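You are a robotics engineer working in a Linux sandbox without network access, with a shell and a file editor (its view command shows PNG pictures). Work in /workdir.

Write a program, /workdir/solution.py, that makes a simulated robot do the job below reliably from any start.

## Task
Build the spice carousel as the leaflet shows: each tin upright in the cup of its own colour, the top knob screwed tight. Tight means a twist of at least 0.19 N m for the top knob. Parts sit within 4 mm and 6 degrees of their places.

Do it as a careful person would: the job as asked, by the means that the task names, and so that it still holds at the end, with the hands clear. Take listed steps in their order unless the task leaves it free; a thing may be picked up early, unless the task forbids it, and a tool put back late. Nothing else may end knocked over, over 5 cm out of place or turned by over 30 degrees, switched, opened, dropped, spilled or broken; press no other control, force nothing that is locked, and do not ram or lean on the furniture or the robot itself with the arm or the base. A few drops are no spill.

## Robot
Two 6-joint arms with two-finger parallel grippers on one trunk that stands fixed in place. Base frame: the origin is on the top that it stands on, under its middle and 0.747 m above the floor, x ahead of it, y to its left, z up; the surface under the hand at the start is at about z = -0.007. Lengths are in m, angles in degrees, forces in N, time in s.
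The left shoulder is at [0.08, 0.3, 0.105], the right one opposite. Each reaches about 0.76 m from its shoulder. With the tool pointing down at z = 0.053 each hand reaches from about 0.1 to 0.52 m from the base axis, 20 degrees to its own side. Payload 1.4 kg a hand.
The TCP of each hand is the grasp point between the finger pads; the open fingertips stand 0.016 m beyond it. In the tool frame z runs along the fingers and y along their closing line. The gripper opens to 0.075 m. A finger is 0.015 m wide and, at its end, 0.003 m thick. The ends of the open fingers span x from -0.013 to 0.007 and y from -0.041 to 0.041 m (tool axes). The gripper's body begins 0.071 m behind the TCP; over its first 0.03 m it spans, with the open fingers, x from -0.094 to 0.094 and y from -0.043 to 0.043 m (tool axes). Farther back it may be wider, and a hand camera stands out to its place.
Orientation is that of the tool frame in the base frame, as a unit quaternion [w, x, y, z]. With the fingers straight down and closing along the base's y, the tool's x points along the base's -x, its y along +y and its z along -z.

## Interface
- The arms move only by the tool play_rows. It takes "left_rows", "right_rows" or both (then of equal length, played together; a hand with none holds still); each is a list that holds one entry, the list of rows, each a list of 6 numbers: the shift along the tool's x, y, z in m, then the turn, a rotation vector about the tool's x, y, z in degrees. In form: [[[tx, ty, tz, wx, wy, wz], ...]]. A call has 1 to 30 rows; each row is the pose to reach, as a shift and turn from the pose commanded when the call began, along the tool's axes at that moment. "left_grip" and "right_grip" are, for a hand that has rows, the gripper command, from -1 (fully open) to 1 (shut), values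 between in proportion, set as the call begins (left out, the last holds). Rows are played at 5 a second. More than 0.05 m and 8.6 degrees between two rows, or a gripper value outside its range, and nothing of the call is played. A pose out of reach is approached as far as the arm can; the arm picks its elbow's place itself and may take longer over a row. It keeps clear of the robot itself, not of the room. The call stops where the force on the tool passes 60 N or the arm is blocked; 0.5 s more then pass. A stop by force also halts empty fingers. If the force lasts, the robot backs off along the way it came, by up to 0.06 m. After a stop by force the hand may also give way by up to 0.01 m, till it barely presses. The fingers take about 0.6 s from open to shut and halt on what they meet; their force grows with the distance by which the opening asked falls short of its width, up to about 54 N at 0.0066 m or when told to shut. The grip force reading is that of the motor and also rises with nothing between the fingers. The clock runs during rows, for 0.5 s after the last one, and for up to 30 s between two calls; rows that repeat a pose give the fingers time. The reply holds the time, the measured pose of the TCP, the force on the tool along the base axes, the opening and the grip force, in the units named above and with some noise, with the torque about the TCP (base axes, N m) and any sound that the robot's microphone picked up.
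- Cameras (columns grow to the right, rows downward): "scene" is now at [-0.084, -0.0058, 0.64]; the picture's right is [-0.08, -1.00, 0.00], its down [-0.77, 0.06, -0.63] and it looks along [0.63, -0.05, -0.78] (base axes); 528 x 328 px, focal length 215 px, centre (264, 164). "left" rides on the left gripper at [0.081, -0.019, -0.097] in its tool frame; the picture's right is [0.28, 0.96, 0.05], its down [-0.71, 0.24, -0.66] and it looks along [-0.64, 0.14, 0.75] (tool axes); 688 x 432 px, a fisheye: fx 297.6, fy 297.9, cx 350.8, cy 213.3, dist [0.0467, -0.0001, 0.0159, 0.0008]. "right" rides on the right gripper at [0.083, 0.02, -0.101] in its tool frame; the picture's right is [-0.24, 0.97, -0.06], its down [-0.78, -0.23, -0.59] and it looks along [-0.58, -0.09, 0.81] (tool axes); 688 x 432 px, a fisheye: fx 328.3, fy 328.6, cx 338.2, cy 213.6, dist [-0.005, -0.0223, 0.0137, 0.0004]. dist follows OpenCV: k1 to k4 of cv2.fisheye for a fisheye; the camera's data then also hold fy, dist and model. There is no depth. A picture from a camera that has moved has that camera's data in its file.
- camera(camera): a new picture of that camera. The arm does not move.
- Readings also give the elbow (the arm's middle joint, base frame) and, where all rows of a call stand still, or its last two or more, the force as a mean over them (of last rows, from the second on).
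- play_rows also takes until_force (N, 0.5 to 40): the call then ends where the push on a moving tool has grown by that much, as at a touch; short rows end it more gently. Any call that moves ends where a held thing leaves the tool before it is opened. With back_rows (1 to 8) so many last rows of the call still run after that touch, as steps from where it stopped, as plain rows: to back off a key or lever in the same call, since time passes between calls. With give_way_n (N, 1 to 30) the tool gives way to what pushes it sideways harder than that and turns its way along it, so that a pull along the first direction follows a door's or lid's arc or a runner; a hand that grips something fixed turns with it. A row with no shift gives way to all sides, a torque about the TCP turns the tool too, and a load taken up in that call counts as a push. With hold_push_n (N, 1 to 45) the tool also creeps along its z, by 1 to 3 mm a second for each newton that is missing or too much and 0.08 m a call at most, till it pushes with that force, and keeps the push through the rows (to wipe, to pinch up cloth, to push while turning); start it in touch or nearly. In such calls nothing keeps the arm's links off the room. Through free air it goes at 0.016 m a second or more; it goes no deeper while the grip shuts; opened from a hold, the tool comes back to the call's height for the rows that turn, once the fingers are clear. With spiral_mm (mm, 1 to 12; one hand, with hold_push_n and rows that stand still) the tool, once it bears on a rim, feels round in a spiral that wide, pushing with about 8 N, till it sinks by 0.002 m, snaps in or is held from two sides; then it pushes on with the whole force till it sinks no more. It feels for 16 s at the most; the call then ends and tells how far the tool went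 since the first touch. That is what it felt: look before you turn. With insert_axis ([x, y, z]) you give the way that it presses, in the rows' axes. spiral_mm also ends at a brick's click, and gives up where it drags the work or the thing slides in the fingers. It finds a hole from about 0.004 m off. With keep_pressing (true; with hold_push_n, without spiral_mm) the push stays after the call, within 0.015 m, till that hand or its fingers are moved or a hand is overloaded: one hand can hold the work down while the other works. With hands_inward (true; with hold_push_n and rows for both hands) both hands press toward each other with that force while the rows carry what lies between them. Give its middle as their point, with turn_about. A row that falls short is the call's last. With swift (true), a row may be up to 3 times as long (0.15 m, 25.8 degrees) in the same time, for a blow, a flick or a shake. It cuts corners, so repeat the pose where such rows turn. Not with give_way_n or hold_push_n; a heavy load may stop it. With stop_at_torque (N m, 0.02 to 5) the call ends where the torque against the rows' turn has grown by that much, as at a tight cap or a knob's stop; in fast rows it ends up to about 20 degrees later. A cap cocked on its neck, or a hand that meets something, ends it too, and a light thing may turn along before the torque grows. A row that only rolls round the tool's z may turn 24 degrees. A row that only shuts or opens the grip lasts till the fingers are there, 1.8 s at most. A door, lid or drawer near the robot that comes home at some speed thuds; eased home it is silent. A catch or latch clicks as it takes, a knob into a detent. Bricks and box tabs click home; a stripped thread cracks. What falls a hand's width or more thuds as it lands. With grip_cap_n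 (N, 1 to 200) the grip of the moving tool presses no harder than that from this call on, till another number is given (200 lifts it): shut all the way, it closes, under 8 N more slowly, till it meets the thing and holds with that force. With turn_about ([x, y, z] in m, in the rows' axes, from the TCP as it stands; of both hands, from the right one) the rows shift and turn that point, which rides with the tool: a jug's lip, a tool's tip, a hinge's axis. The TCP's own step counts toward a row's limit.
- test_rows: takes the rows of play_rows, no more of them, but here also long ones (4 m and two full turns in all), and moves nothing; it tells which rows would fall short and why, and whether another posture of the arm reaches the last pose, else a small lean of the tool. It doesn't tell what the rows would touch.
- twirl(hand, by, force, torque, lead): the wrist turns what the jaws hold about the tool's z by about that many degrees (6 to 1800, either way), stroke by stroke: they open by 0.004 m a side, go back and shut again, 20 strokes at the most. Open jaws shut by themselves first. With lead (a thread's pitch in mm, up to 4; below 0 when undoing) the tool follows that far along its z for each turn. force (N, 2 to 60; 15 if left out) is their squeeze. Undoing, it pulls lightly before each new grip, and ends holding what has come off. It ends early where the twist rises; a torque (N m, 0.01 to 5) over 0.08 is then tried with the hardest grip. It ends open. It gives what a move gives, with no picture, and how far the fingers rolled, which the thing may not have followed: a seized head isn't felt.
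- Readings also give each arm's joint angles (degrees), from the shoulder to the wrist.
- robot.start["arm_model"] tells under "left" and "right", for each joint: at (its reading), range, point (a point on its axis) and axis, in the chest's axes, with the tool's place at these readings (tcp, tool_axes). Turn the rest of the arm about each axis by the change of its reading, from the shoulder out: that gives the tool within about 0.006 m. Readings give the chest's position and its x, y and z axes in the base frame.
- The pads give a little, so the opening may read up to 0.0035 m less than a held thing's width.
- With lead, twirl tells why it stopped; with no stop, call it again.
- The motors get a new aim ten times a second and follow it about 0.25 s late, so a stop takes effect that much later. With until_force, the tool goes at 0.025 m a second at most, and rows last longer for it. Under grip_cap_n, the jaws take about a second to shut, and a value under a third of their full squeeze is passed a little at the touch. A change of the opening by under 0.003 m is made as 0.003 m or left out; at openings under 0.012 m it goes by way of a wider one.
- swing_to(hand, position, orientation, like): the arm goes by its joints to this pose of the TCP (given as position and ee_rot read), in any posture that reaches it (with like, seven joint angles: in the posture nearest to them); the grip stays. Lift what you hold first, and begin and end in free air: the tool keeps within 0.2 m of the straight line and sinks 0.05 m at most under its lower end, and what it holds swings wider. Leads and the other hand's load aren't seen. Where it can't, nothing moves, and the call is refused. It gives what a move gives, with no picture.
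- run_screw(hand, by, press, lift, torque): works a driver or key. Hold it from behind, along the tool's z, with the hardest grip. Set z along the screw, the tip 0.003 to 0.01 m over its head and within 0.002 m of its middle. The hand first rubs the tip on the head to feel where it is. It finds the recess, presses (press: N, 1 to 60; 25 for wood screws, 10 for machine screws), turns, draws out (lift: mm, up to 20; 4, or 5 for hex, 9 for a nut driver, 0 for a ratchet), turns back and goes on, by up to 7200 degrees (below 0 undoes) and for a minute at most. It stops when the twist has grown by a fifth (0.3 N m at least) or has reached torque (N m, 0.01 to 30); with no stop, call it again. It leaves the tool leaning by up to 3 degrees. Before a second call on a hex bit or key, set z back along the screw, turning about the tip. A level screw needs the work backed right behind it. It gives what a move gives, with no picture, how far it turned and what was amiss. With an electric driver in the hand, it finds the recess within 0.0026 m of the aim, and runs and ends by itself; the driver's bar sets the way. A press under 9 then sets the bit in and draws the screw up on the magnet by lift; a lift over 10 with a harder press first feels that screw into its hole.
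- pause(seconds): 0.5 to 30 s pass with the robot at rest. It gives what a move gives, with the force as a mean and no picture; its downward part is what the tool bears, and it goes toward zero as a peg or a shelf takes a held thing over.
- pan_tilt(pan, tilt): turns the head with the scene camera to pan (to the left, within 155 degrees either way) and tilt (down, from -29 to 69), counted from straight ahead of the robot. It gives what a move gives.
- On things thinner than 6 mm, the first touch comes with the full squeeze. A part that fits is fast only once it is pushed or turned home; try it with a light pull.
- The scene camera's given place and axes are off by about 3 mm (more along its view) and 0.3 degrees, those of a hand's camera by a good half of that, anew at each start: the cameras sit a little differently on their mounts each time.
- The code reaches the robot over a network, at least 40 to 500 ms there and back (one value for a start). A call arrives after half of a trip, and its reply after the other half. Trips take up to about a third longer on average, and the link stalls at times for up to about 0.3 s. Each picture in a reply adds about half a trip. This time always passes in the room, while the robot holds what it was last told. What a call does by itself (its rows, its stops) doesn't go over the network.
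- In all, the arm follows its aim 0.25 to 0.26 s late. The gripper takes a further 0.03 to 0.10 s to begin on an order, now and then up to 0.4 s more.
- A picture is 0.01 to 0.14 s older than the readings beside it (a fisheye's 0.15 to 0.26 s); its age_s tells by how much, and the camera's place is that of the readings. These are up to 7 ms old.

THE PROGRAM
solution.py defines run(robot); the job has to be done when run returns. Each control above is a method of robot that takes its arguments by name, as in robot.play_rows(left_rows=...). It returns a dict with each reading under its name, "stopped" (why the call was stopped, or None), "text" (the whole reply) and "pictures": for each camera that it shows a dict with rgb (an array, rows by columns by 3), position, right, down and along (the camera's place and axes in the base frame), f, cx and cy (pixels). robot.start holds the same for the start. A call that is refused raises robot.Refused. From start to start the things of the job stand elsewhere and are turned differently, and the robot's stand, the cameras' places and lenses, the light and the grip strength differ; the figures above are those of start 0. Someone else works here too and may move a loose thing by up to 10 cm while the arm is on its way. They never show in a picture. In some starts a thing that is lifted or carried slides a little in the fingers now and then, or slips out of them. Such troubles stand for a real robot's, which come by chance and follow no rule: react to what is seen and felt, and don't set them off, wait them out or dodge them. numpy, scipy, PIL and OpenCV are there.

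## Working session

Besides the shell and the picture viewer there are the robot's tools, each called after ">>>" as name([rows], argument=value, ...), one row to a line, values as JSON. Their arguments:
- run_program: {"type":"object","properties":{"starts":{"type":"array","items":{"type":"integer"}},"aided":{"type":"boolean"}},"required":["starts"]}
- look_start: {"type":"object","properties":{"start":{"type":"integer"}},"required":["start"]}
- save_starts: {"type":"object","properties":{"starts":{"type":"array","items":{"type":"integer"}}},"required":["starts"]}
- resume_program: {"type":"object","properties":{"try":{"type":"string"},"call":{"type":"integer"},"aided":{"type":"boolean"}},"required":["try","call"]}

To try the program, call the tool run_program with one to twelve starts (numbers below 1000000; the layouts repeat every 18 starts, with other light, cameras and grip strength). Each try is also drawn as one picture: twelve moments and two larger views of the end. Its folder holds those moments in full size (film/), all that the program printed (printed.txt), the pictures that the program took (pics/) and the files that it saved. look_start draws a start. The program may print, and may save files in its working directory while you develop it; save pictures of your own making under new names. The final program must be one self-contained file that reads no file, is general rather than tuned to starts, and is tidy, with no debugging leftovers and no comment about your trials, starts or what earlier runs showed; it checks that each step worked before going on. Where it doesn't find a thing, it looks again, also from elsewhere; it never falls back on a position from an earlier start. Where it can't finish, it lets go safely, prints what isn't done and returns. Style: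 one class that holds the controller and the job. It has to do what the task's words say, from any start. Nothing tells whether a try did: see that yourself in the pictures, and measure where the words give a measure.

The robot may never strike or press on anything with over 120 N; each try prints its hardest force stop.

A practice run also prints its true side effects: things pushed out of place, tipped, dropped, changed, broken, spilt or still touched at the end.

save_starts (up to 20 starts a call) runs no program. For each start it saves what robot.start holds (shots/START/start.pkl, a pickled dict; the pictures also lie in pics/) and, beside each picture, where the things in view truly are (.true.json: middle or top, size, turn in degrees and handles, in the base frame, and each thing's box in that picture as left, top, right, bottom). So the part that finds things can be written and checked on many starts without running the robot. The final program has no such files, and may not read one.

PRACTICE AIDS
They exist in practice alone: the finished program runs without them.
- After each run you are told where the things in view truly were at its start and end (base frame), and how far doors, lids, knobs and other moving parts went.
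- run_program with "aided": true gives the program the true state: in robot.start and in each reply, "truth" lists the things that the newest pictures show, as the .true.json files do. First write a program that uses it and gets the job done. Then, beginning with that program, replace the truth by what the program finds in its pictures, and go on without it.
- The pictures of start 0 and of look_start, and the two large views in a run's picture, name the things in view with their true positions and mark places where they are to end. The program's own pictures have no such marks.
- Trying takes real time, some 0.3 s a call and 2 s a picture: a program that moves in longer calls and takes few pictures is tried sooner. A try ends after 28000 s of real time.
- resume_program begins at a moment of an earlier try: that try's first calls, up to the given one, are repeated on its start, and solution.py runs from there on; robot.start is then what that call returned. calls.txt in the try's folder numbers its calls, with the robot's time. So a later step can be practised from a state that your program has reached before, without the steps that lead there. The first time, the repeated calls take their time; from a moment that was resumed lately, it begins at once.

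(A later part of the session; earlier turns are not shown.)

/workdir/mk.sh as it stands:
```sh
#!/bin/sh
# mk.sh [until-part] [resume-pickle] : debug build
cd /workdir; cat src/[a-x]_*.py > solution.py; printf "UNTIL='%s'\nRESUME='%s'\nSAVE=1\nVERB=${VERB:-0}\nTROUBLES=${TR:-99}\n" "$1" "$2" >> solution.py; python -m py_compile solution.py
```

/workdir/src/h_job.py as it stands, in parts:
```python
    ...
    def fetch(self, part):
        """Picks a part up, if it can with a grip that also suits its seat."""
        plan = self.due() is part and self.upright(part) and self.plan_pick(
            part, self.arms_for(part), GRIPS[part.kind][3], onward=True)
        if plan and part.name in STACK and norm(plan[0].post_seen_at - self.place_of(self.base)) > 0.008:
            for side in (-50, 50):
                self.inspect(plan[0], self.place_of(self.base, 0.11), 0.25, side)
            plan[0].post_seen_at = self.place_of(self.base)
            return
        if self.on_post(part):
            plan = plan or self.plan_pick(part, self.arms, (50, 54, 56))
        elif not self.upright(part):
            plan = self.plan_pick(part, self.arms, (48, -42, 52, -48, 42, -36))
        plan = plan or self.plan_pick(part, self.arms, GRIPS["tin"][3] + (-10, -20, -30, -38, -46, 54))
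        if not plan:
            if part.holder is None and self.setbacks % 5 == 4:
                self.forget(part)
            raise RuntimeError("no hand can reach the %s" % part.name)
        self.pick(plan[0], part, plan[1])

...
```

```bash
cd /workdir && cat src/c_motion.py src/f_plan.py; cat dev/mock.py; cat dev/kn2.py
```

```text
    # ------------------------------------------------------------ moving

    def read(self, reply):
        self.reply = reply
        for arm in self.arms:
            pose = shift(reply[arm.name + "_position"])
            pose[:3, :3] = Rotation.from_quat(np.roll(reply[arm.name + "_ee_rot"], -1)).as_matrix()
            arm.angles = joint_angles(inv(arm.shoulder) @ pose)
            arm.opening = reply[arm.name + "_gripper_width"]

    def root(self, arm):
        return shift([0, 0, self.state[self.LIFT]]) @ arm.shoulder @ nudge(self.state[arm.root])

    @staticmethod
    def error_terms(angles):
        """What each joint's error grows with: a constant, its angle, and the weight on it."""
        load = np.zeros_like(angles)
        bend = np.cumsum(angles[..., 1:4], -1)
        load[..., 3] = 1.3 * np.cos(bend[..., 2])
        load[..., 2] = load[..., 3] + 5 * np.cos(bend[..., 1] - 0.24)
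        load[..., 1] = load[..., 2] + 8.5 * np.sin(bend[..., 0])
        return np.stack([np.ones_like(angles), angles, load], -2)

    def joint_errors(self, arm, angles):
        return (self.error_terms(angles) * self.state[arm.errors].reshape(3, 6)).sum(-2)

    def links(self, arm, angles):
        """True poses of joints and tool at these readings."""
        root = self.root(arm)
        poses = [root @ pose for pose in chain(angles + self.joint_errors(arm, angles))]
        return poses[:6] + [poses[6] @ nudge(self.state[arm.play])]

    def tool(self, arm):
        return self.links(arm, arm.angles)[6]

    def readings_for(self, arm, aim):
        true = joint_angles(inv(self.root(arm)) @ tool_pose(aim) @ inv(nudge(self.state[arm.play])))
        return true - self.joint_errors(arm, true - self.joint_errors(arm, true))

    @staticmethod
    def leeway(arm, angles):
        """How far the joints are from their limits."""
        return np.nan_to_num(np.minimum(angles - arm.limits[0], arm.limits[1] - angles).min(-1), nan=-1)

    def take_over(self, arm):
        """Commands the pose that the arm is in, so that later rows count from a known pose."""
        arm.sent, arm.trim, arm.push = arm.angles, np.zeros(6), 0
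        arm.aim = aim_of(self.tool(arm))
        self.read(self.robot.swing_to(hand=arm.name, position=list(self.reply[arm.name + "_position"]),
                                      orientation=list(self.reply[arm.name + "_ee_rot"])))

    def play(self, arm, path, **options):
        """Plays joint readings as rows. Tells whether they ran to their end."""
        rows = step_of(inv(chain(arm.sent)[6]) @ chain(path)[6])
        rows[:, 3:] /= DEG
        self.read(self.robot.play_rows(**{arm.name + "_rows": [rows.tolist()]}, **options))
        arm.sent, why = path[-1], self.reply["stopped"]
        short = re.search(r"approached as far.*?row (\d+)", self.reply["text"])
        if short:
            arm.barred.append(path[min(int(short[1]), len(path)) - 1])
            why = why or "a pose was out of reach"
        if why:
            self.take_over(arm)
            if "torque" not in why:
                raise RuntimeError(why)
        return not why

    def commands_for(self, arm, aims, push):
        """The commands that bring the soft joints to these aims while the pads bear down with a force."""
        path = self.readings_for(arm, aims)
        heights = (chain(path[:, None] + 1e-4 * np.eye(7, 6))[6] @ PAD)[..., 2, 3]
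        levers = (heights[:, :6] - heights[:, 6:]) / 1e-4
        return np.clip(path + arm.trim - push * levers / STIFFNESS, *arm.limits)

    def follow(self, arm, aims, pace=1.0, **options):
        """Moves along closely spaced aims, starting and stopping softly."""
        if self.leeway(arm, self.readings_for(arm, aims)).min() < -DEG:
            raise RuntimeError("a pose is out of reach")
        path = np.vstack([arm.sent, self.commands_for(arm, aims, arm.push)])
        poses = chain(path)[6]
        steps = step_of(inv(poses[:-1]) @ poses[1:])
        rows = np.maximum(norm(steps[:, :3], axis=1) / 0.03, norm(steps[:, 3:], axis=1) / (6.2 * DEG)) / pace
        rows = np.r_[0, np.cumsum(rows + 1e-6)]
        calls = int(np.ceil(rows[-1] / 27))
        time = np.linspace(0, 1, int(np.ceil(rows[-1] / calls + 0.7)) + 1)[1:]
        eased = np.r_[np.interp(time, (0, 0.1, 0.2, 0.8, 0.9, 1), (0, 0.03, 0.12, 0.88, 0.97, 1)), 1]
        arm.aim = aims[-1]
        for call in range(calls):
            at = (call + eased) * rows[-1] / calls
            if not self.play(arm, np.stack([np.interp(at, rows, joint) for joint in path.T], 1), **options):
                return False
        return True

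    def slide(self, arm, aim, pace=0.5, **options):
        """Moves in a straight line."""
        way = aim - arm.aim
        way[3] = wrap(way[3])
        return self.follow(arm, arm.aim + np.linspace(0, 1, 25)[1:, None] * way, pace, **options)

    def lag(self, arm):
        """Where the pads are, from where they should be."""
        return (self.tool(arm) @ PAD)[:3, 3] - arm.aim[:3]

    def creep(self, arm, aim, heights, within):
        """Comes down over an aim by steps, and trims the command for what the soft joints fall short."""
        for step in range(len(heights) + 6):
            if step >= len(heights) and norm(self.lag(arm) * [1, 1, 0.6]) < within:
                return
            arm.trim = np.clip(arm.trim + 0.7 * (self.readings_for(arm, arm.aim) - arm.angles), -3 * DEG, 3 * DEG)
            self.slide(arm, raised(aim, heights[min(step, len(heights) - 1)]), 0.3)

    def set_jaws(self, arm, opening, force=200):
        grip = float(np.clip(1 - 2 * opening / FULL_OPENING, -1, 1))
        self.play(arm, arm.sent[None], grip_cap_n=force, **{arm.name + "_grip": grip})

    @staticmethod
    def polar_aim(arm, bearing, reach, height, yaw, pitch):
        """An aim as seen from the shoulder; angles in degrees, counted toward the arm's own side."""
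        bearing, yaw = arm.side * bearing * DEG, arm.side * yaw * DEG
        x, y = arm.shoulder[:2, 3] + reach * np.array([np.cos(bearing), np.sin(bearing)])
        return np.array([x, y, height, bearing + yaw, pitch * DEG, 0])

    @staticmethod
    def to_polar(arm, aim):
        x, y = np.moveaxis(aim[..., :2] - arm.shoulder[:2, 3], -1, 0)
        polar = aim.copy()
        polar[..., 0], polar[..., 1] = np.arctan2(y, x), np.hypot(x, y)
        polar[..., 3] = wrap(aim[..., 3] - polar[..., 0])
        return polar

    @staticmethod
    def from_polar(arm, polar):
        aim = polar.copy()
        aim[..., 0] = arm.shoulder[0, 3] + polar[..., 1] * np.cos(polar[..., 0])
        aim[..., 1] = arm.shoulder[1, 3] + polar[..., 1] * np.sin(polar[..., 0])
        aim[..., 3] += polar[..., 0]
        return aim

    # ------------------------------------------------------------ planning

    def obstacles(self, without=None):
        """Upright cylinders (x, y, radius, foot, top) around the stand and the parts that are not held."""
        solids = [(x, y, radius, 0, top) for x, y, radius, top in STAND]
        for part in self.load_of(None):
            pose = self.scaled(part)
            for x, y, radius, foot, top in SHAPES[part.kind].hull if part is not without else ():
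                ends = moved(pose, np.array([(x, y, foot), (x, y, top)]))
                lean = radius * norm(pose[:2, 2])
                solids.append((*ends.mean(0)[:2], np.hypot(radius * self.size, norm(ends[0, :2] - ends[1, :2]) / 2),
                               ends[:, 2].min() - lean, ends[:, 2].max() + lean))
        return np.array(solids)

    def gap_to_leaflet(self, balls):
        """How far these balls are from the leaflet, which leans back, or from the table's far edge."""
        front = np.interp(balls[..., 1], self.MAP[1], ndimage.minimum_filter1d(self.front, 9))
        return (front + 0.45 * balls[..., 2] - balls[..., 0]) * 0.9 - balls[..., 3]

    def own_room(self, arm, commands, opening, load=()):
        """For each command, the gap between the hand and the robot itself, or to what the robot has refused."""
        upper, _, _, hand = self.arm_balls(arm, [arm.shoulder @ pose for pose in chain(commands)], opening, load)
        gaps = [0.1 * norm((commands - barred)[:, 1:], axis=1) - 0.006 for barred in arm.barred]
        for others in (upper, BODY[None]):
            apart = norm(hand[:, :, None, :3] - others[:, None, :, :3], axis=-1)
            gaps.append((apart - hand[..., 3:] - others[:, None, :, 3]).min((1, 2)) + 0.002)
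        return np.nan_to_num(np.min(gaps, 0), nan=-1)

    def room(self, arm, aims, opening, solids, load=()):
        """For each aim, the least gap between the arm with its load and all else, and the joints' leeway."""
        angles = self.readings_for(arm, aims)
        leeway, gaps = self.leeway(arm, angles), np.full(len(aims), -1.0)
        reached = leeway > 0
        if not reached.any():
            return gaps, leeway
        upper, fore, wrist, hand = self.arm_balls(arm, self.links(arm, angles[reached]), opening, load)
        balls = np.concatenate([hand, wrist, fore, upper[:, 3:]], 1)
        out = np.hypot(balls[..., :1] - solids[:, 0], balls[..., 1:2] - solids[:, 1]) - solids[:, 2]
        up = np.maximum(balls[..., 2:3] - solids[:, 4], solids[:, 3] - balls[..., 2:3])
        gap = np.where((out > 0) & (up > 0), np.hypot(out, up), np.maximum(out, up)) - balls[..., 3:]
        straddled = norm(aims[reached, None, :2] - solids[:, :2], axis=-1) < 0.01
        gap[:, FINGER_BALLS] += straddled[:, None]
        floor = balls[..., 2] - balls[..., 3]
        floor[:, FINGER_BALLS] += 0.015
        gap = np.min([gap.min(2), floor + 0.003, self.gap_to_leaflet(balls)], 0).min(1)
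        gaps[reached] = np.minimum(gap, self.own_room(arm, angles[reached], opening, load))
        return gaps, leeway

    def ease(self, arm, aims, heights, opening, solids):
        """How well a hand can go up and down over each aim: 1 is with ease, 0 not at all."""
        gaps, leeway = self.room(arm, raised(aims, np.array(heights)[:, None]).reshape(-1, 6), opening, solids)
        ease = np.minimum(np.minimum(gaps / 0.016, leeway / (12 * DEG)), 1).reshape(len(heights), -1).min(0)
        _, reach, _, yaw, pitch, _ = self.to_polar(arm, aims).T
        aside = (reach < 0.25) & (pitch > 25 * DEG)  # there the camera has more room beside the shoulder
        return ease * (1 - 0.05 * (abs(yaw) - aside) ** 2 - np.interp(reach, (0.18, 0.26, 0.4, 0.8), (0.12, 0, 0, 0.32)))

    def heading(self, part):
        """Where the top of a lying part points."""
        return np.arctan2(*self.frame_of(part)[1::-1, 2])

    def best_aim(self, arm, part, grips, point, heights, solids=None):
        """The aim with which a hand best holds a part on a point, and its ease. All grips must suit its yaw.

        A lying part is taken by its flanks, and best so that the same grip can stand it up.
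        """
        yaws, favour = self.YAWS + self.whim(), self.whim(len(self.YAWS))
        if self.lying(part):
            yaws = self.heading(part) + np.array([0, np.pi])
            favour = abs(grips[0][4] + np.array([90, -90]) * DEG) < 56 * DEG
        aims = [holding(grip, point, yaws) for grip in grips]
        solids = self.obstacles(part) if solids is None else solids
        ease = np.min([self.ease(arm, each, heights, self.width_of(part) + self.SLACK, solids) for each in aims], 0)
        ease += favour * (ease > self.enough)
        return aims[0][ease.argmax()], ease.max()

    @property
    def enough(self):
        """The ease from which an aim is used. After setbacks, narrower places are tried."""
        return 0.3 / (1 + 0.5 * self.setbacks)

    def whim(self, count=None):
        """Chance that enters a choice after setbacks, so that what has failed is not just repeated."""
        return self.random.uniform(0, 0.15 * np.clip(self.setbacks - 1, 0, 4), count)

    def route(self, arm, aim):
        """Closely spaced aims that lead a hand to this one, clear of everything. A load is carried low."""
        solids, load = self.obstacles(), self.load_of(arm)
        ends = np.array([arm.aim, aim])
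        end_gaps, end_leeway = self.room(arm, ends, arm.opening, solids, load)
        least = min(3 * DEG, end_leeway.min() - 0.3 * DEG)
        heights = (0.08, 0.13, 0.16, 0.2, 0.24, 0.28) if load else (0.28, 0.25, 0.22, 0.18, 0.14)
        for attempt in range(700):
            corners = np.linspace(*self.to_polar(arm, ends), 3)[[0, 0, 1, 2, 2]]
            vias = corners[1:4]
            vias[:, 2] = max(*vias[:, 2], heights[attempt % len(heights)])
            scatter = min(attempt // len(heights) / 25, 1) * np.array([0.2, 0.06, 0.02, 0.5, 0.25, 0])
            vias += self.random.normal(size=(3, 6)) * scatter
            yaw = np.interp(vias[:, 2], (0.14, 0.21, 0.3), (110, 55, 35)) * DEG
            vias[:, 3] = np.clip(vias[:, 3], -yaw, yaw)
            vias[:, 1] = np.clip(vias[:, 1], 0.15, max(0.52, *corners[::4, 1]))
            pitch = np.interp(vias[:, 2], (0.1, 0.14, 0.21, 0.33), (-50, 0, 22, 50)) * DEG
            vias[:, 4] = np.maximum(vias[:, 4], pitch + 2.5 * np.clip(vias[:, 1] - 0.4, 0, 0.12))
            path = self.from_polar(arm, rounded(corners))
            if self.leeway(arm, self.readings_for(arm, path)).min() < least:
                angles = self.readings_for(arm, self.from_polar(arm, corners))
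                if attempt < 100 or self.leeway(arm, angles).min() < max(least, -2 * DEG):
                    continue
                path = np.array([aim_of(tool) for tool in self.links(arm, rounded(angles))[6]])
            away = norm(path[:, None, :3] - ends[:, :3], axis=-1)
            wanted = np.minimum((np.maximum(end_gaps, -0.03) + 0.2 * away - 0.002).min(1), 0.022 - attempt * 1.5e-5)
            if (self.room(arm, path, arm.opening, solids, load)[0] > wanted).all():
                return path[1:]
        raise RuntimeError("there is no free way for the %s hand" % arm.name)

    def travel(self, arm, aim):
        """Brings a hand to an aim with the other one parked, and looks round before it comes down."""
        self.park(self.right if arm is self.left else self.left)
        path = self.route(arm, aim)
        arm.parked, arm.trim = False, np.zeros(6)
        self.follow(arm, path[:38], 0.8 if self.load_of(arm) else 1)
        self.check_hold(arm)
        if not self.glance():
            raise RuntimeError("something has been moved")
        self.follow(arm, path[38:], 0.8)

    def park(self, arm):
        if not arm.parked:
            arm.trim = np.zeros(6)
            self.follow(arm, self.route(arm, self.polar_aim(arm, 128, 0.47, 0.24, 0, 45)))
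            arm.parked = True

    def viewpoint(self, arm, point, distance, side):
        """An aim from which a hand's camera sees a point over the fingers, as near this side as can be, or None."""
        bearing = np.arctan2(*(point - arm.shoulder[:3, 3])[1::-1])
        yaw, pitch, share = grid(np.arange(-90, 91, 15), np.arange(-20, 61, 10), (1, 0.85, 0.7, 0.55)).T
        aims = np.c_[np.zeros((len(yaw), 3)), bearing + yaw * DEG, pitch * DEG, 0 * yaw]
        sight = np.outer(share * distance, [0, -0.28, 1])
        aims[:, :3] = point - moved(tool_pose(aims) @ arm.mount, sight[:, None])[:, 0]
        gaps, leeway = self.room(arm, aims, FULL_OPENING, self.obstacles())
        free = (gaps > 0.035) & (leeway > 6 * DEG)
        return aims[free][(abs(yaw - side) - 70 * share + 0.1 * abs(pitch - 30))[free].argmin()] if free.any() else None

    def free_spots(self, part):
        """Places on the table where a part can be set down, the best first."""
        spots = grid(*[axis[::2] for axis in self.MAP], [0])
        spots = spots[self.on_table(spots, 7) & (spots[:, 0] > 0.1)]
        radius = SHAPES[part.kind].radius * self.size
        solids = np.vstack([self.obstacles(part), self.carousel()])
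        gap = (norm(spots[:, None, :2] - solids[:, :2], axis=-1) - solids[:, 2]).min(1)
        gap = np.minimum(gap, self.gap_to_leaflet(np.insert(spots, 3, 0, axis=1))) - radius
        worth = np.minimum(gap, 0.06) - 0.03 * norm(spots - self.place_of(part), axis=1)
        return spots[np.argsort(-worth)][gap[np.argsort(-worth)] > 0.018]

    def carousel(self):
        """The cylinder that the large turntable fills with its tins."""
        return np.r_[self.place_of(self.base)[:2], self.size * np.array([SHAPES["large turntable"].radius, 0, 0.093])]
from off import *
from truths import things
import io,contextlib,traceback
class Fake:
    Refused=KeyError
    def __init__(s,n):
        s.start=pickle.load(open(f'/workdir/shots/{n}/start.pkl','rb')); s.r=dict(s.start,stopped=None,text=''); s.t=0; s.n=0; s.turned=0
    def swing_to(s,**k): return s.r
    def pan_tilt(s,**k): return s.r
    def play_rows(s,**k):
        h='left' if 'left_rows' in k else 'right'; rows=np.array(k[h+'_rows'][0]); assert len(rows)<=30,len(rows); rows[:,3:]*=DEG
        P=nudge(np.vstack([np.zeros(6),rows])); d=step_of(inv(P[:-1])@P[1:])
        assert norm(d[:,:3],axis=1).max()<.05 and norm(d[:,3:],axis=1).max()<8.6*DEG,(norm(d[:,:3],axis=1).max(),norm(d[:,3:],axis=1).max()/DEG)
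        T=shift(s.r[h+'_position']); T[:3,:3]=Rotation.from_quat(np.roll(s.r[h+'_ee_rot'],-1)).as_matrix(); T=T@P[-1]
        s.r[h+'_position']=T[:3,3]; s.r[h+'_ee_rot']=np.roll(Rotation.from_matrix(T[:3,:3]).as_quat(),1); s.t+=.2*len(rows)+.8; s.n+=1
        if h+'_grip' in k: s.r[h+'_gripper_width']=(1-k[h+'_grip'])*.0375 if k[h+'_grip']<1 else s.w
        s.r['stopped']=None
        if 'stop_at_torque' in k:
            s.turned+=1
            if s.turned>19: s.r['stopped']='torque'
        s.r[h+'_torque']=[0,0,.5 if s.turned>19 and h+'_grip' not in k else 0]
        return s.r
class M(CarouselBuilder):
    def glance(s,*a): return True
    def look(s,a):
        a.aligned=True; p=s.parts['knob']
        if p.holder is s.base: p.pose[2,3]=max(p.pose[2,3]-.0007,.1925*s.size)
        return SimpleNamespace(match=dict.fromkeys(s.parts,1),missing=[])
    def find(s,*a): pass
    def step(s):
        try: super().step()
        except RuntimeError: print('@',s.due().name,[f.name for f in traceback.extract_tb(sys.exc_info()[2])][2:],[(s.to_polar(a,a.aim)/[DEG,MM,MM,DEG,DEG,DEG]).round().tolist() for a in s.arms if not a.parked],s.goal); raise
    def route(s,a,aim): s.goal=(s.to_polar(a,aim)/[DEG,MM,MM,DEG,DEG,DEG]).round(); return super().route(a,aim)
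    def slide(s,a,aim,*x,**k): s.goal=(s.to_polar(a,aim)/[DEG,MM,MM,DEG,DEG,DEG]).round(); return super().slide(a,aim,*x,**k)
    def pick(s,a,p,aim): s.robot.w=s.width_of(p); s.o.append('%s%s%.0f'%(p.name[:3],a.name[0].upper(),aim[4]/DEG)); super().pick(a,p,aim)
    def set_down(s,a,p): s.o[-1]+='*'; super().set_down(a,p)
    def lean_back(s,a,p): r=super().lean_back(a,p); s.o[-1]+='>%.0f:%.0f'%(a.aim[4]/DEG,r*1000); return r
def make(n,seed,move):
    rg=np.random.default_rng(seed*100+n); R=Fake(n); b=M(R); b.o=[]; T={short(k):v for k,v in things(n).items()}
    b.state[0]=T['large turntable']['size'][0]/.208
    xs,ys=b.MAP; c=T['base']['centre']
    f=max(t['centre'][0]+t['size'][0]/2 for k,t in T.items() if -.0<t['centre'][1]<.4 and k!='leaflet')+.025
    b.front=np.where((ys>0)&(ys<.42),max(f,.54),.72); b.table=(xs[:,None]<b.front)&(ys>-.45)&(ys<.8)&(xs[:,None]>-.08); b.votes=b.table*2.-1
    def free(p,at):
        O=b.obstacles(p); return (norm(O[:,:2]-at[:2],axis=1)-O[:,2]).min()>SHAPES[p.kind].radius+(.03 if p.name=='knob' else .01) and b.on_table(at[None],int(SHAPES[p.kind].radius*100)+2)[0]
    for k,p in b.parts.items():
        if k in T: p.pose=shift([*T[k]['centre'][:2],0])@turn(2,rg.uniform(0,7))
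    p=[p for p in b.parts.values() if p.pose is None][0]
    while p.pose is None:
        at=np.array([rg.uniform(.0,.56),rg.uniform(-.35,.3),0])
        if free(p,at): p.pose=shift(at)
    for i in range(50*move):
        at=b.place_of(b.base)+ring(36)[rg.integers(36)]*rg.uniform(.04,.1)
        if free(b.base,at): b.base.pose=shift(at); break
    return b
if __name__=='__main__':
  seed,move=int(sys.argv[1]),int(sys.argv[2])
  for n in map(int,sys.argv[3:]) if sys.argv[3:] else range(18):
    b=make(n,seed,move); t=time.time(); f=io.StringIO()
    with contextlib.redirect_stdout(f):
        try: b.build()
        except Exception: print(traceback.format_exc()[-120:])
    o=[x for x in b.o if len(sys.argv)>3 or '*' in x or ':' in x and not x.endswith(':0') or x[3]=='R' and x[:3] in 'bal lar spa sma col kno']
    print(n,(b.place_of(b.base)[:2]*100).round(),'%.0fs'%(time.time()-t),'sim %.0f'%b.robot.t,b.robot.n,*o,list(dict.fromkeys(f.getvalue().replace('Trying again: ','').replace('The carousel is built.','').strip().split('\n'))),flush=True)
import pickle,sys,numpy as np
for run in sys.argv[1].split('+'):
    L=pickle.load(open('/workdir/runs/%s/log.pkl'%run.replace('_','_start'),'rb')); o=[]
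    S=[i for i,l in enumerate(L) if 'stop_at_torque' in l[1]]
    h='left' if 'left_rows' in L[S[0]][1] else 'right'
    print(run,'strokes',len(S),'idle/end',[(L[i-1][2][h+'_torque'][2],L[i][2][h+'_torque'][2]) for i in S[-7:]])
    for i in range(S[-int(sys.argv[2])]-1,len(L)):
        n,k,r=L[i]
        t=[t for t in r.get('truth') or [] if t['name']=='top knob']; b=[t for t in r.get('truth') or [] if t['name']=='carousel base']
        if h+'_torque' in r and r[h+'_gripper_force']>8: o.append('%.2f/%s/%s%s'%(r[h+'_torque'][2],'%.0f'%t[0]['yaw'] if t else '','%.0f'%b[0]['yaw'] if b else '','S' if r['stopped'] else ''))
    print(*o)
```

```bash
cd /workdir && sed -i 's/GRIPS\["tin"\]\[3\] + (-10, -20, -30, -38, -46, 54))/GRIPS["tin"][3] + (-10, -20, -30, -38, 54))/' src/h_job.py && grep -n "(-10, -20" src/h_job.py && sed -i "s/\.5 if s.turned>19 and h+'_grip' not in k else 0/.5 if s.turned>19 and h+'_grip' not in k and s.r[h+'_gripper_width']<=s.w+1e-6 else 0/" dev/mock.py && sh mk.sh "" && cd dev && OMP_NUM_THREADS=1 timeout 550 python mock.py 0 0 0 2 5 7 11
```

```text
78:        plan = plan or self.plan_pick(part, self.arms, GRIPS["tin"][3] + (-10, -20, -30, -38, 54))
0 [38. 19.] 13s sim 1189 560 balL32>55:0 cumL22* ginL12* smaL12* larL46>56:0 papL12 cinL22 turL12 popL22 oreL46 garL38 spaL46>46:0 smaL42>42:0 cumL30 pepL22 sumL46 ginR46 colL34 knoL38 ['']
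2 [33. 16.] 15s sim 1238 560 balL44>55:0 turL12* larL46>56:0 papL22 cinR30 turL12 popL12 oreL12 garR30 spaR52>52:0 smaL42>42:0 cumL38 pepL22 sumR38 ginR12* ginL46 colL34 knoL38 ['']
5 [18.  9.] 13s sim 1206 545 balL44>55:0 larL46>56:0 papR22 cinR12 turR12 popR22 oreR12 garR22 spaR46>46:0 smaL42>42:0 cumR30 pepR30 sumR30 ginL30 colL34 knoR12* knoL44 ['']
7 [23. 16.] 15s sim 1243 576 balL38>55:0 ginL12* colL0* larL46>56:0 papL12 cinL12 turL46 popL12 oreR22 garL22 spaL46>46:0 smaL42>42:0 cumL38 pepL22 sumR30 ginL46 colL40 knoR12* knoL44 ['']
11 [27. 12.] 12s sim 1163 534 balL38>56:0 larL46>55:0 papL30 cinR22 turR22 popR22 oreR30 garL22 spaL46>46:0 smaL42>42:0 cumL46 pepL30 sumR46 ginR46 colR40 knoR12* knoL44 ['']
```

```bash
cd /workdir && cat src/d_track.py src/e_find.py
```

```text
    # ------------------------------------------------------------ what is known of the parts

    @property
    def size(self):
        return self.state[self.SIZE]

    def known(self):
        return [part for part in self.parts.values() if part.pose is not None]

    def frame_of(self, holder):
        """The pose of the table (None), of an arm's tool or of a part."""
        if holder is None:
            return np.eye(4)
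        return self.frame_of(holder.holder) @ holder.pose if holder.name in self.parts else self.tool(holder)

    def scaled(self, part):
        """Takes a part's nominal shape to where it is."""
        return self.frame_of(part) @ np.diag([self.size] * 3 + [1])

    def place_of(self, part, height=0.0):
        return (self.scaled(part) @ [0, 0, height, 1])[:3]

    def attach(self, part, holder, pose, deviations):
        """Notes that a part has this pose and from now on moves with the holder."""
        part.holder, part.pose = holder, inv(self.frame_of(holder)) @ pose
        self.cov[part.index] = self.cov[:, part.index] = 0
        self.doubt(part, deviations)

    def upright(self, part):
        return self.frame_of(part)[2, 2] > 0.7

    @staticmethod
    def lying(part):
        return part.holder is None and abs(part.pose[2, 2]) < 0.7

    def forget(self, part):
        """Notes that a part is not where it was thought to be."""
        part.missed.append(self.place_of(part) * [1, 1, 0])
        part.pose = part.holder = None

    def doubt(self, part, deviations, about=np.eye(4)):
        """Notes that a part may have shifted and turned by these deviations, in a frame of its own."""
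        if self.lying(part):
            deviations = deviations[[2, 0, 1, 5, 3, 4]] + np.array([0, 0, 0, 7, 2, 0]) * DEG
            about = shift([0, 0, SHAPES[part.kind].height / 2])
        self.cov[part.index, part.index] += adjoint(about) * deviations ** 2 @ adjoint(about).T

    def influence(self, thing):
        """How the state moves a part, an arm's tool or the head, as steps in the table's axes."""
        if thing is not None and thing.name in self.parts:
            result = self.influence(thing.holder)
            result[:, thing.index] = adjoint(self.frame_of(thing))
            return result
        result = np.zeros((6, len(self.state)))
        result[2, self.LIFT] = thing is not None
        if thing is self.head:
            result[:, thing.play] = adjoint(thing.mount)
        elif thing is not None:
            links = self.links(thing, thing.angles)
            joints = np.stack([adjoint(pose)[:, 3 + axis] for pose, (_, axis) in zip(links, LINKS)], 1)
            result[:, thing.errors] = (joints[:, None] * self.error_terms(thing.angles)).reshape(6, -1)
            result[:, thing.root], result[:, thing.play] = adjoint(self.root(thing)), adjoint(links[6])
        return result

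    def eye(self, camera):
        if camera is self.head:
            stand = shift([0, 0, self.state[self.LIFT]]) @ camera.mount @ nudge(self.state[camera.play])
        else:
            stand = self.tool(camera) @ camera.mount
        return stand @ nudge(self.state[camera.lens])

    def relative_influence(self, view, part):
        """How the state moves a part (or the table) against a camera, and changes its size."""
        result = self.influence(part) - self.influence(view.camera)
        result[:, view.camera.lens] = -adjoint(view.pose)
        return np.vstack([result, np.eye(1, len(self.state), self.SIZE)])

    def arm_balls(self, arm, links, opening, load=()):
        """Balls that fill the upper arm, the forearm, the wrist, and the hand with its load."""
        hand = np.vstack([hand_balls(opening, arm.mount[:3, 3])] + [
            np.insert(moved(part.pose, SHAPES[part.kind].shell * self.size), 3, 0, axis=1) for part in load])
        return [np.concatenate([moved(pose, balls[:, :3]), 0 * pose[..., None, 3, 3:] + balls[:, 3:]], -1)
                for pose, balls in ((links[1], UPPER_ARM), (links[2], FOREARM), (links[3], WRIST), (links[6], hand))]

    def robot_balls(self, camera):
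        """Balls that cover what the robot hides from a camera."""
        return np.vstack([MAST] + [balls + [0, 0, 0, 0.008 * (camera is self.head)] for arm in self.arms
                                   for balls in self.arm_balls(arm, self.links(arm, arm.angles), arm.opening)])

    # ------------------------------------------------------------ measuring in pictures

    def picture(self, camera):
        picture = self.robot.camera(camera=camera.name)["pictures"][camera.name]
        if camera is self.head:
            camera.mount, kept = camera_pose(picture), 0
        else:
            camera.angles = joint_angles(inv(camera.shoulder) @ camera_pose(picture) @ inv(camera.mount))
            kept = 0.85 * np.exp(-norm(camera.angles - camera.looked) / (50 * DEG))
            camera.looked = camera.angles
        self.state[camera.play] *= kept
        self.cov[camera.play] *= kept
        self.cov[:, camera.play] *= kept
        self.cov[camera.play, camera.play] += (1 - kept ** 2) * np.diag(self.PLAY ** 2)
        rgb = picture["rgb"].astype(np.float32)
        rows, columns = np.indices(rgb.shape[:2])
        frame = np.hypot(columns - picture["cx"], rows - picture["cy"]) < (1.0 if "dist" in picture else 9) * picture["f"]
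        view = SimpleNamespace(camera=camera, picture=picture, rgb=rgb, grain=grain_of(rgb), pose=self.eye(camera),
                               frame=ndimage.binary_erosion(frame, iterations=4).astype(np.float32), match={},
                               missing=[], balls=self.robot_balls(camera))
        table = grid(np.arange(0.1, 0.52, 0.015), np.arange(-0.34, 0.54, 0.015), [0])
        table = pixels(view, table[self.in_sight(view, table, None)])
        view.ground = np.median(sample(rgb, table) if len(table) > 30 else rgb[frame] / 2, axis=0)
        return view

    def in_sight(self, view, points, part):
        """Which of a part's points neither the picture's border, the robot nor another part hides."""
        seen = sample(view.frame, pixels(view, points)) > 0.5
        if not seen.any():
            return seen
        eye = view.pose[:3, 3]
        ray, balls = points - eye, view.balls[:, :3] - eye
        length = norm(ray, axis=1)[:, None]
        along = ray / length @ balls.T
        seen &= ~((along > 0) & (along < length) & ((balls ** 2).sum(1) - along ** 2 < view.balls[:, 3] ** 2)).any(1)
        for other in self.known():
            if other is not part:
                local = moved(inv(self.scaled(other)), np.vstack([eye, points]))
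                seen &= ~behind(local[0], local[1:], SHAPES[other.kind].core, 0.3 * MM)
        return seen

    def edges_of(self, view, part, change=np.eye(4)):
        """The edge points of a part that show after a change of its pose, their tangents, and their share."""
        pose = self.scaled(part)
        points, tangents = outline(SHAPES[part.kind], (inv(change @ pose) @ view.pose)[:3, 3])
        points = moved(pose, points)
        seen = self.in_sight(view, points, part) & (sample(view.frame, pixels(view, moved(change, points))) > 0.5)
        return points[seen], tangents[seen] @ pose[:3, :3].T, seen.mean()

    @staticmethod
    def slopes(view, points, origin):
        """How the pixels of these points move with a step (6) and with the size about the origin (1)."""
        slope = np.stack([pixels(view, points + 1e-5 * axis) - pixels(view, points) for axis in np.eye(3)], -1) / 1e-5
        return np.concatenate([slope, np.cross(points[:, None], slope), slope @ (points - origin)[..., None]], -1)

    def align(self, view, points, tangents, cov):
        """Searches the likely steps for the one that lays these edges best on the picture's."""
        every = len(points) // 160 + 1
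        points, tangents = points[::every], tangents[::every]
        about = shift(points.mean(0))
        values, vectors = np.linalg.eigh(cov[:6, :6])
        root = vectors * np.sqrt(np.maximum(values, 0))
        at, normals = pixels_and_normals(view, points, tangents)
        effect = (normals[..., None] * self.slopes(view, points, points)[..., :6]).sum(1) @ root
        _, reach, ways = np.linalg.svd(effect / np.sqrt(len(points)), full_matrices=False)
        if reach[0] < 0.6:
            return np.eye(4)
        root = adjoint(inv(about)) @ root @ ways.T
        best, blur = np.zeros((1, 6)), np.clip(reach[0] / 3, 1, 3.5)
        count = int(np.clip(60 * np.prod(np.maximum(reach / blur, 1)), 150, 2500))
        for width, blur in ((1e3, blur), (1.5 * blur, blur), (blur, (blur + 1) / 2), (1.2, 1), (0.6, 0.7)):
            noise = self.random.normal(0, np.minimum(width / (reach + 1e-9), 1.5 if width > 100 else 0.4), (count, 6))
            tries = np.vstack([best, best[np.arange(count) % len(best)] + noise])
            poses = about @ nudge(tries @ root.T) @ inv(about)
            score = agreement(cv2.GaussianBlur(view.grain, (0, 0), blur), *pixels_and_normals(
                view, moved(poses, points), tangents @ poses[:, :3, :3].transpose(0, 2, 1)))
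            order = np.argsort(0.004 * (tries ** 2).sum(1) - score.mean(1) * np.sqrt(blur))
            best, count = tries[order[:6]], 150
        return poses[order[0]]

    def fit(self, view, part, common):
        """Fits a part's outline. Gives the match and linear equations for the state, or None if hidden."""
        points, tangents, share = self.edges_of(view, part)
        if share < 0.15 or len(points) < 24:
            return None
        influence = self.relative_influence(view, part)
        cov = influence @ self.cov @ influence.T
        if common is None:
            pose = self.align(view, points, tangents, cov)
        else:
            pose = self.align(view, moved(common, points), tangents, np.diag(spread(2, 1, 0, 0) ** 2)) @ common
        points, tangents, share = self.edges_of(view, part, pose)
        if len(points) < 20:
            return None
        origin = self.place_of(part)
        about = adjoint(shift(origin))
        step = np.r_[about @ step_of(shift(-origin) @ pose @ shift(origin)), 0]
        for reach, tolerance in ((3, 1.2), (2, 0.8), (2, 0.5), (1.5, 0.5)):
            pose = shift(origin) @ nudge(inv(about) @ step[:6])
            now = moved(pose, (points - origin) * (1 + step[6] / self.size))
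            at, normals = pixels_and_normals(view, now, tangents @ pose[:3, :3].T)
            offset, trust = nearest_edges(view, at, normals, reach)
            slope = (normals[..., None] * self.slopes(view, now, pose[:3, 3])).sum(1)
            crowd = min(np.median(norm(np.diff(at, axis=0), axis=1)) / 5, 1)
            weight = np.sqrt(trust * crowd) / (1 + (offset / tolerance / 2) ** 2) / self.EDGE_NOISE
            rows, wanted = slope * weight[:, None], (offset + slope @ step) * weight
            step = np.linalg.solve(4 * cov @ rows.T @ rows + np.eye(7), 4 * cov @ rows.T @ wanted)
        basis, rows = np.linalg.qr(rows)
        blur = 0.15 * norm(view.pose[:3, 3] - origin) / view.picture["f"] + 0.05 * MM
        bias = np.r_[[blur] * 3, [blur / SHAPES[part.kind].radius] * 4]
        bias = np.c_[rows[:, :6] @ about, rows[:, 6]] * bias
        return SimpleNamespace(part=part, match=agreement(view.grain, at, normals).mean(), rows=rows @ influence,
                               wanted=basis.T @ wanted, share=share, noise=np.eye(7) + bias @ bias.T)

    def update(self, fits):
        """The Kalman update. Leaves out the fits that contradict the rest, and gives their parts."""
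        odd = []
        while fits:
            rows = np.vstack([fit.rows for fit in fits])
            weight = inv(rows @ self.cov @ rows.T + block_diag(*[fit.noise for fit in fits]))
            pull = weight @ np.concatenate([fit.wanted for fit in fits])
            blocks = [slice(7 * k, 7 * k + 7) for k in range(len(fits))]
            surprise = [pull[block] @ np.linalg.solve(weight[block, block], pull[block]) for block in blocks]
            if max(surprise) < self.SURPRISE:
                gain = self.cov @ rows.T
                self.state += gain @ pull
                self.cov -= gain @ weight @ gain.T
                self.cov = (self.cov + self.cov.T) / 2
                break
            odd.append(fits.pop(int(np.argmax(surprise))).part)
        for part in self.parts.values():
            if part.pose is not None:
                part.pose = part.pose @ nudge(self.state[part.index])
            self.state[part.index] = 0
        return odd

    def measure(self, view, parts, together=False):
        """Updates the state from these parts in a picture, and notes in the view how well they matched.

        With together, they are first searched for as one rigid group. Tells whether most were seen.
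        """
        common = None
        if together:
            points, tangents, _ = zip(*[self.edges_of(view, part) for part in parts])
            if sum(map(len, points)) < 60:
                return False
            influence = self.relative_influence(view, parts[0])
            common = self.align(view, np.vstack(points), np.vstack(tangents), influence @ self.cov @ influence.T)
        fits = [fit for fit in (self.fit(view, part, common) for part in parts) if fit]
        good = [fit for fit in fits if fit.match > self.MATCH]
        most = len(good) > 0.6 * len(fits)
        if most or not together:
            view.match.update({fit.part.name: fit.match for fit in fits})
            view.match.update({part.name: 0 for part in self.update(good)})
            view.missing = [fit.part for fit in fits if fit.share > 0.5 and not self.seen(view, fit.part)]
            view.pose, view.balls = self.eye(view.camera), self.robot_balls(view.camera)
        return most

    def seen(self, view, part):
        return view.match.get(part.name, 0) > self.MATCH

    # ------------------------------------------------------------ finding the parts

    def off_table(self, view):
        """1 where a picture does not have the table's green, which shadows only deepen."""
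        colour, ground = tint(cv2.GaussianBlur(view.rgb, (0, 0), 0.8), GROUND), tint(view.ground, GROUND)
        return ((colour[..., 0] > 0.42 * ground[0]) | (abs(colour[..., 1] - ground[1]) > 0.11)).astype(np.float32)

    def unexplained(self, view):
        """1 where a picture shows neither the robot nor a known part."""
        mask = view.frame.copy()
        dome = np.vstack([ring(12), ring(12)[:, [0, 2, 1]], ring(12)[:, [2, 0, 1]]])
        bodies = [ball[:3] + dome * ball[3] for ball in view.balls]
        bodies += [np.vstack([ring(20) * radius + [x, y, z] for z in (foot, top)])
                   for x, y, radius, foot, top in self.obstacles()]
        for points in bodies:
            if moved(inv(view.pose), points)[:, 2].min() > 0.02:
                cv2.fillConvexPoly(mask, cv2.convexHull(pixels(view, points).round().astype(np.int32)), 0)
        return mask

    def map_table(self, view):
        """Notes where the table is, and where the leaflet or the table's far edge begins."""
        xs, ys = self.MAP
        at = pixels(view, grid(xs, ys, [0])).reshape(len(xs), len(ys), 2)
        self.votes += sample(self.unexplained(view) * (1 - 2 * self.off_table(view)), at)
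        beyond = ndimage.median_filter(self.votes - 0.1 * (xs[:, None] > 0.6), 5) < 0
        self.table = ~ndimage.maximum_filter(ndimage.minimum_filter(beyond, (25, 19), mode="nearest"), (25, 19))
        ahead = self.table[xs > 0.35]
        self.front = np.where(ahead[0] & ~ahead[-1], np.maximum(xs[xs > 0.35][ahead.argmin(0)], 0.5), 9)

    def on_table(self, points, margin=0):
        cells = [np.interp(points[:, k], axis, np.arange(len(axis))).round().astype(int)
                 for k, axis in enumerate(self.MAP)]
        return ndimage.minimum_filter(self.table, 2 * margin + 1)[cells[0], cells[1]]

    def sightings(self, view, kind, free, size):
        """The poses on the table in which this kind of part fits a picture's edges best."""
        shape, eye = ROUND_SHAPES[kind], view.pose[:3, 3]
        may_have_fallen = self.setbacks and kind in ("tin", "spacer", "knob")
        inside = colour_patch(shape, eye, True)[::2] * size * [1, 1, 0.4 if may_have_fallen else 1]
        step = 0.003 if shape.radius < 0.05 else 0.004
        places = grid(*[np.arange(axis[0], axis[-1], step) for axis in self.MAP], [0])
        places = places[self.on_table(places) & (norm(abs(places) - SHOULDER, axis=1) < 0.7)]
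        unlike = free * (self.off_table(view) - 0.5)
        places = places[sample(unlike, pixels(view, places[:, None] + inside)).sum(1) > 0.9]
        grain = cv2.GaussianBlur(view.grain, (0, 0), 0.5 if view.camera is self.head else 1.5)
        facing = shift(places) @ turn(2, np.arctan2(*(eye - places)[:, 1::-1].T))
        for rank, stance in enumerate(stances(shape, size)[:None if may_have_fallen else 1]):
            poses, seen_from = facing @ stance, (inv(stance) @ [0.4, 0, 0.5, 1])[:3]
            points, tangents = outline(shape, seen_from)
            every = len(points) // 60 + 1 | 1
            at, normals = pixels_and_normals(view, moved(poses, points[::every] * size),
                                             tangents[::every] @ poses[:, :3, :3].transpose(0, 2, 1))
            shown = sample(free, at)
            match = (agreement(grain, at, normals) * shown).mean(1) / (0.7 * shown.mean(1) + 0.3) - 0.04 * (rank > 0)
            for _ in range(4 if rank else 16):
                if match.max(initial=0) > 0.25:
                    best = match.argmax()
                    at = pixels(view, moved(poses[best], colour_patch(shape, seen_from, not rank) * size))
                    middle = places[best] + [0, 0, 0.7 * inside[0, 2]]
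                    yield SimpleNamespace(
                        kind=kind, pose=poses[best], size=size, match=match[best],
                        colour=np.median(sample(view.rgb, at)[sample(free, at) >= np.median(sample(free, at))], 0),
                        spot=eye + (middle - eye) * eye[2] / (eye[2] - middle[2]))
                    match[norm(places - places[best], axis=1) < 0.025] = 0

    @staticmethod
    def worth_of(view, sighting, part):
        """How likely a sighting is this part: by outline and colour, and near but not at where it was missed."""
        away = np.array([norm(sighting.pose[:2, 3] - place[:2]) for place in part.missed])
        return (sighting.match - (part.kind != sighting.kind)
                - 0.012 * colour_misfit(view, sighting.colour, part.name) ** 2 * (part.name not in CUPS)
                - (0.2 * away.min() + 0.05 * (away < 0.015).sum() if part.missed else 0))

    def find(self, view):
        """Looks in a picture for the parts whose place is not known, the large ones first."""
        for kinds in (["base"], ["large turntable"], ["small turntable"], ["tin", "ball race", "spacer", "knob", "collar"]):
            wanted = [part for part in self.parts.values() if part.pose is None and part.kind in kinds]
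            if not wanted:
                continue
            free = self.unexplained(view)
            sizes = (0.94, 0.98, 1.02, 1.06) if self.cov[self.SIZE, self.SIZE] > 0.03 ** 2 else [self.size]
            things = []
            for sighting in sorted((sighting for kind in kinds if any(part.kind == kind for part in wanted)
                                    for size in sizes for sighting in self.sightings(view, kind, free, size)),
                                   key=lambda sighting: -sighting.match):
                sighting.worth = [self.worth_of(view, sighting, part) for part in wanted]
                same = [thing for thing in things if norm(thing[0].spot - sighting.spot) < 0.03]
                same[0].append(sighting) if same else things.append([sighting])
            worth = np.array([np.max([sighting.worth for sighting in thing], 0) for thing in things])
            worth = np.maximum(worth.reshape(-1, len(wanted)) - self.FOUND, 0)
            for row, column in zip(*linear_sum_assignment(-worth)):
                if worth[row, column] > 0:
                    part, best = wanted[column], max(things[row], key=lambda sighting: sighting.worth[column])
                    self.state[self.SIZE] = best.size
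                    self.attach(part, None, best.pose, spread(3, 0, 0, 20 * (part.name in CUPS)))
            wanted = [part for part in wanted if part.pose is not None]
            self.measure(view, wanted)
            for part in wanted:
                if not self.seen(view, part) or part.name in CUPS and not self.name_cups(view, part):
                    part.pose = None

    def name_cups(self, view, turntable):
        """A turntable's outline repeats with each cup: settles its turn by the colours. Tells if that is sure."""
        places = cup_places(turntable.name)
        turns = turn(2, np.arange(len(places)) * 2 * np.pi / len(places))
        misfit = np.zeros(len(places))
        for k, (name, place) in enumerate(places.items()):
            tin = self.parts[name]
            height = SHAPES["tin"].height / MM if tin.holder is turntable else CUP_HEIGHT
            points = moved(self.scaled(turntable), (place + ring(12) * 15 + [0, 0, height + 1]) * MM)
            points = points[self.in_sight(view, points, None)]
            if len(points) > 5:
                colour = np.median(sample(view.rgb, pixels(view, points)), 0)
                misfit += np.roll([min(colour_misfit(view, colour, other), 9) for other in places], -k)
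        best, second = np.argsort(misfit)[:2]
        sure = misfit[second] - misfit[best] > 4
        if sure and best:
            self.attach(turntable, turntable.holder, self.frame_of(turntable) @ inv(turns[best]), spread(2, 0, 0, 2))
        return sure

    def load_of(self, holder):
        """The known parts that a hand or a part carries."""
        return [part for direct in self.known() if direct.holder is holder for part in [direct] + self.load_of(direct)]

    def refit(self, view, part, deviations, about=np.eye(4)):
        """Searches for a part and its load in a wider range. If they are not there, nothing changes."""
        cov = self.cov.copy()
        self.doubt(part, deviations, about)
        found = self.measure(view, [part] + self.load_of(part), together=True)
        if not found:
            self.cov = cov
        return found

    def glance(self):
        """Takes a scene picture, and follows what has been moved. Tells whether all is as it was."""
        view = self.picture(self.head)
        before = {part.name: self.place_of(part) for part in self.known() if part.holder is None}
        carousel = [self.base] + self.load_of(self.base)
        self.measure(view, self.known())
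        missing = view.missing
        for part in missing:
            if part.holder is None and not self.load_of(part):
                if not self.refit(view, part, spread(4, 0, 0, 5 * (part.name in CUPS))) and self.vacated(view, part):
                    self.forget(part)
        if len(carousel) > 1 and sum(part.done for part in missing) > sum(self.seen(view, part) for part in carousel):
            self.refit(view, self.base, spread(50, 0, 0, 0))
        if len(self.known()) < len(self.parts):
            self.map_table(view)
            self.find(view)
        return all(self.parts[name].pose is not None and norm(self.place_of(self.parts[name]) - place) < 0.008
                   for name, place in before.items())

    def vacated(self, view, part):
        """Whether a picture shows bare table where some of a part should be."""
        shape = ROUND_SHAPES[part.kind]
        face = moved(self.scaled(part), ring(16) * 0.7 * shape.radius + [0, 0, shape.core[0, 4]])
        face = face[self.in_sight(view, face, part)]
        return sample(self.off_table(view), pixels(view, face)).sum() < len(face) - 3

    def look(self, arm):
        """Takes a picture with a hand's camera and measures all that it shows."""
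        view = self.picture(arm)
        for name in CUPS:
            self.doubt(self.parts[name], spread(0.1, 0, 0.2, 0.7) * self.parts[name].done)
        if arm.aligned:
            self.measure(view, self.known())
        elif sum(self.edges_of(view, part)[2] > 0.6 for part in self.known()) > 3:
            arm.aligned = self.measure(view, self.known(), together=True)
        return view
```

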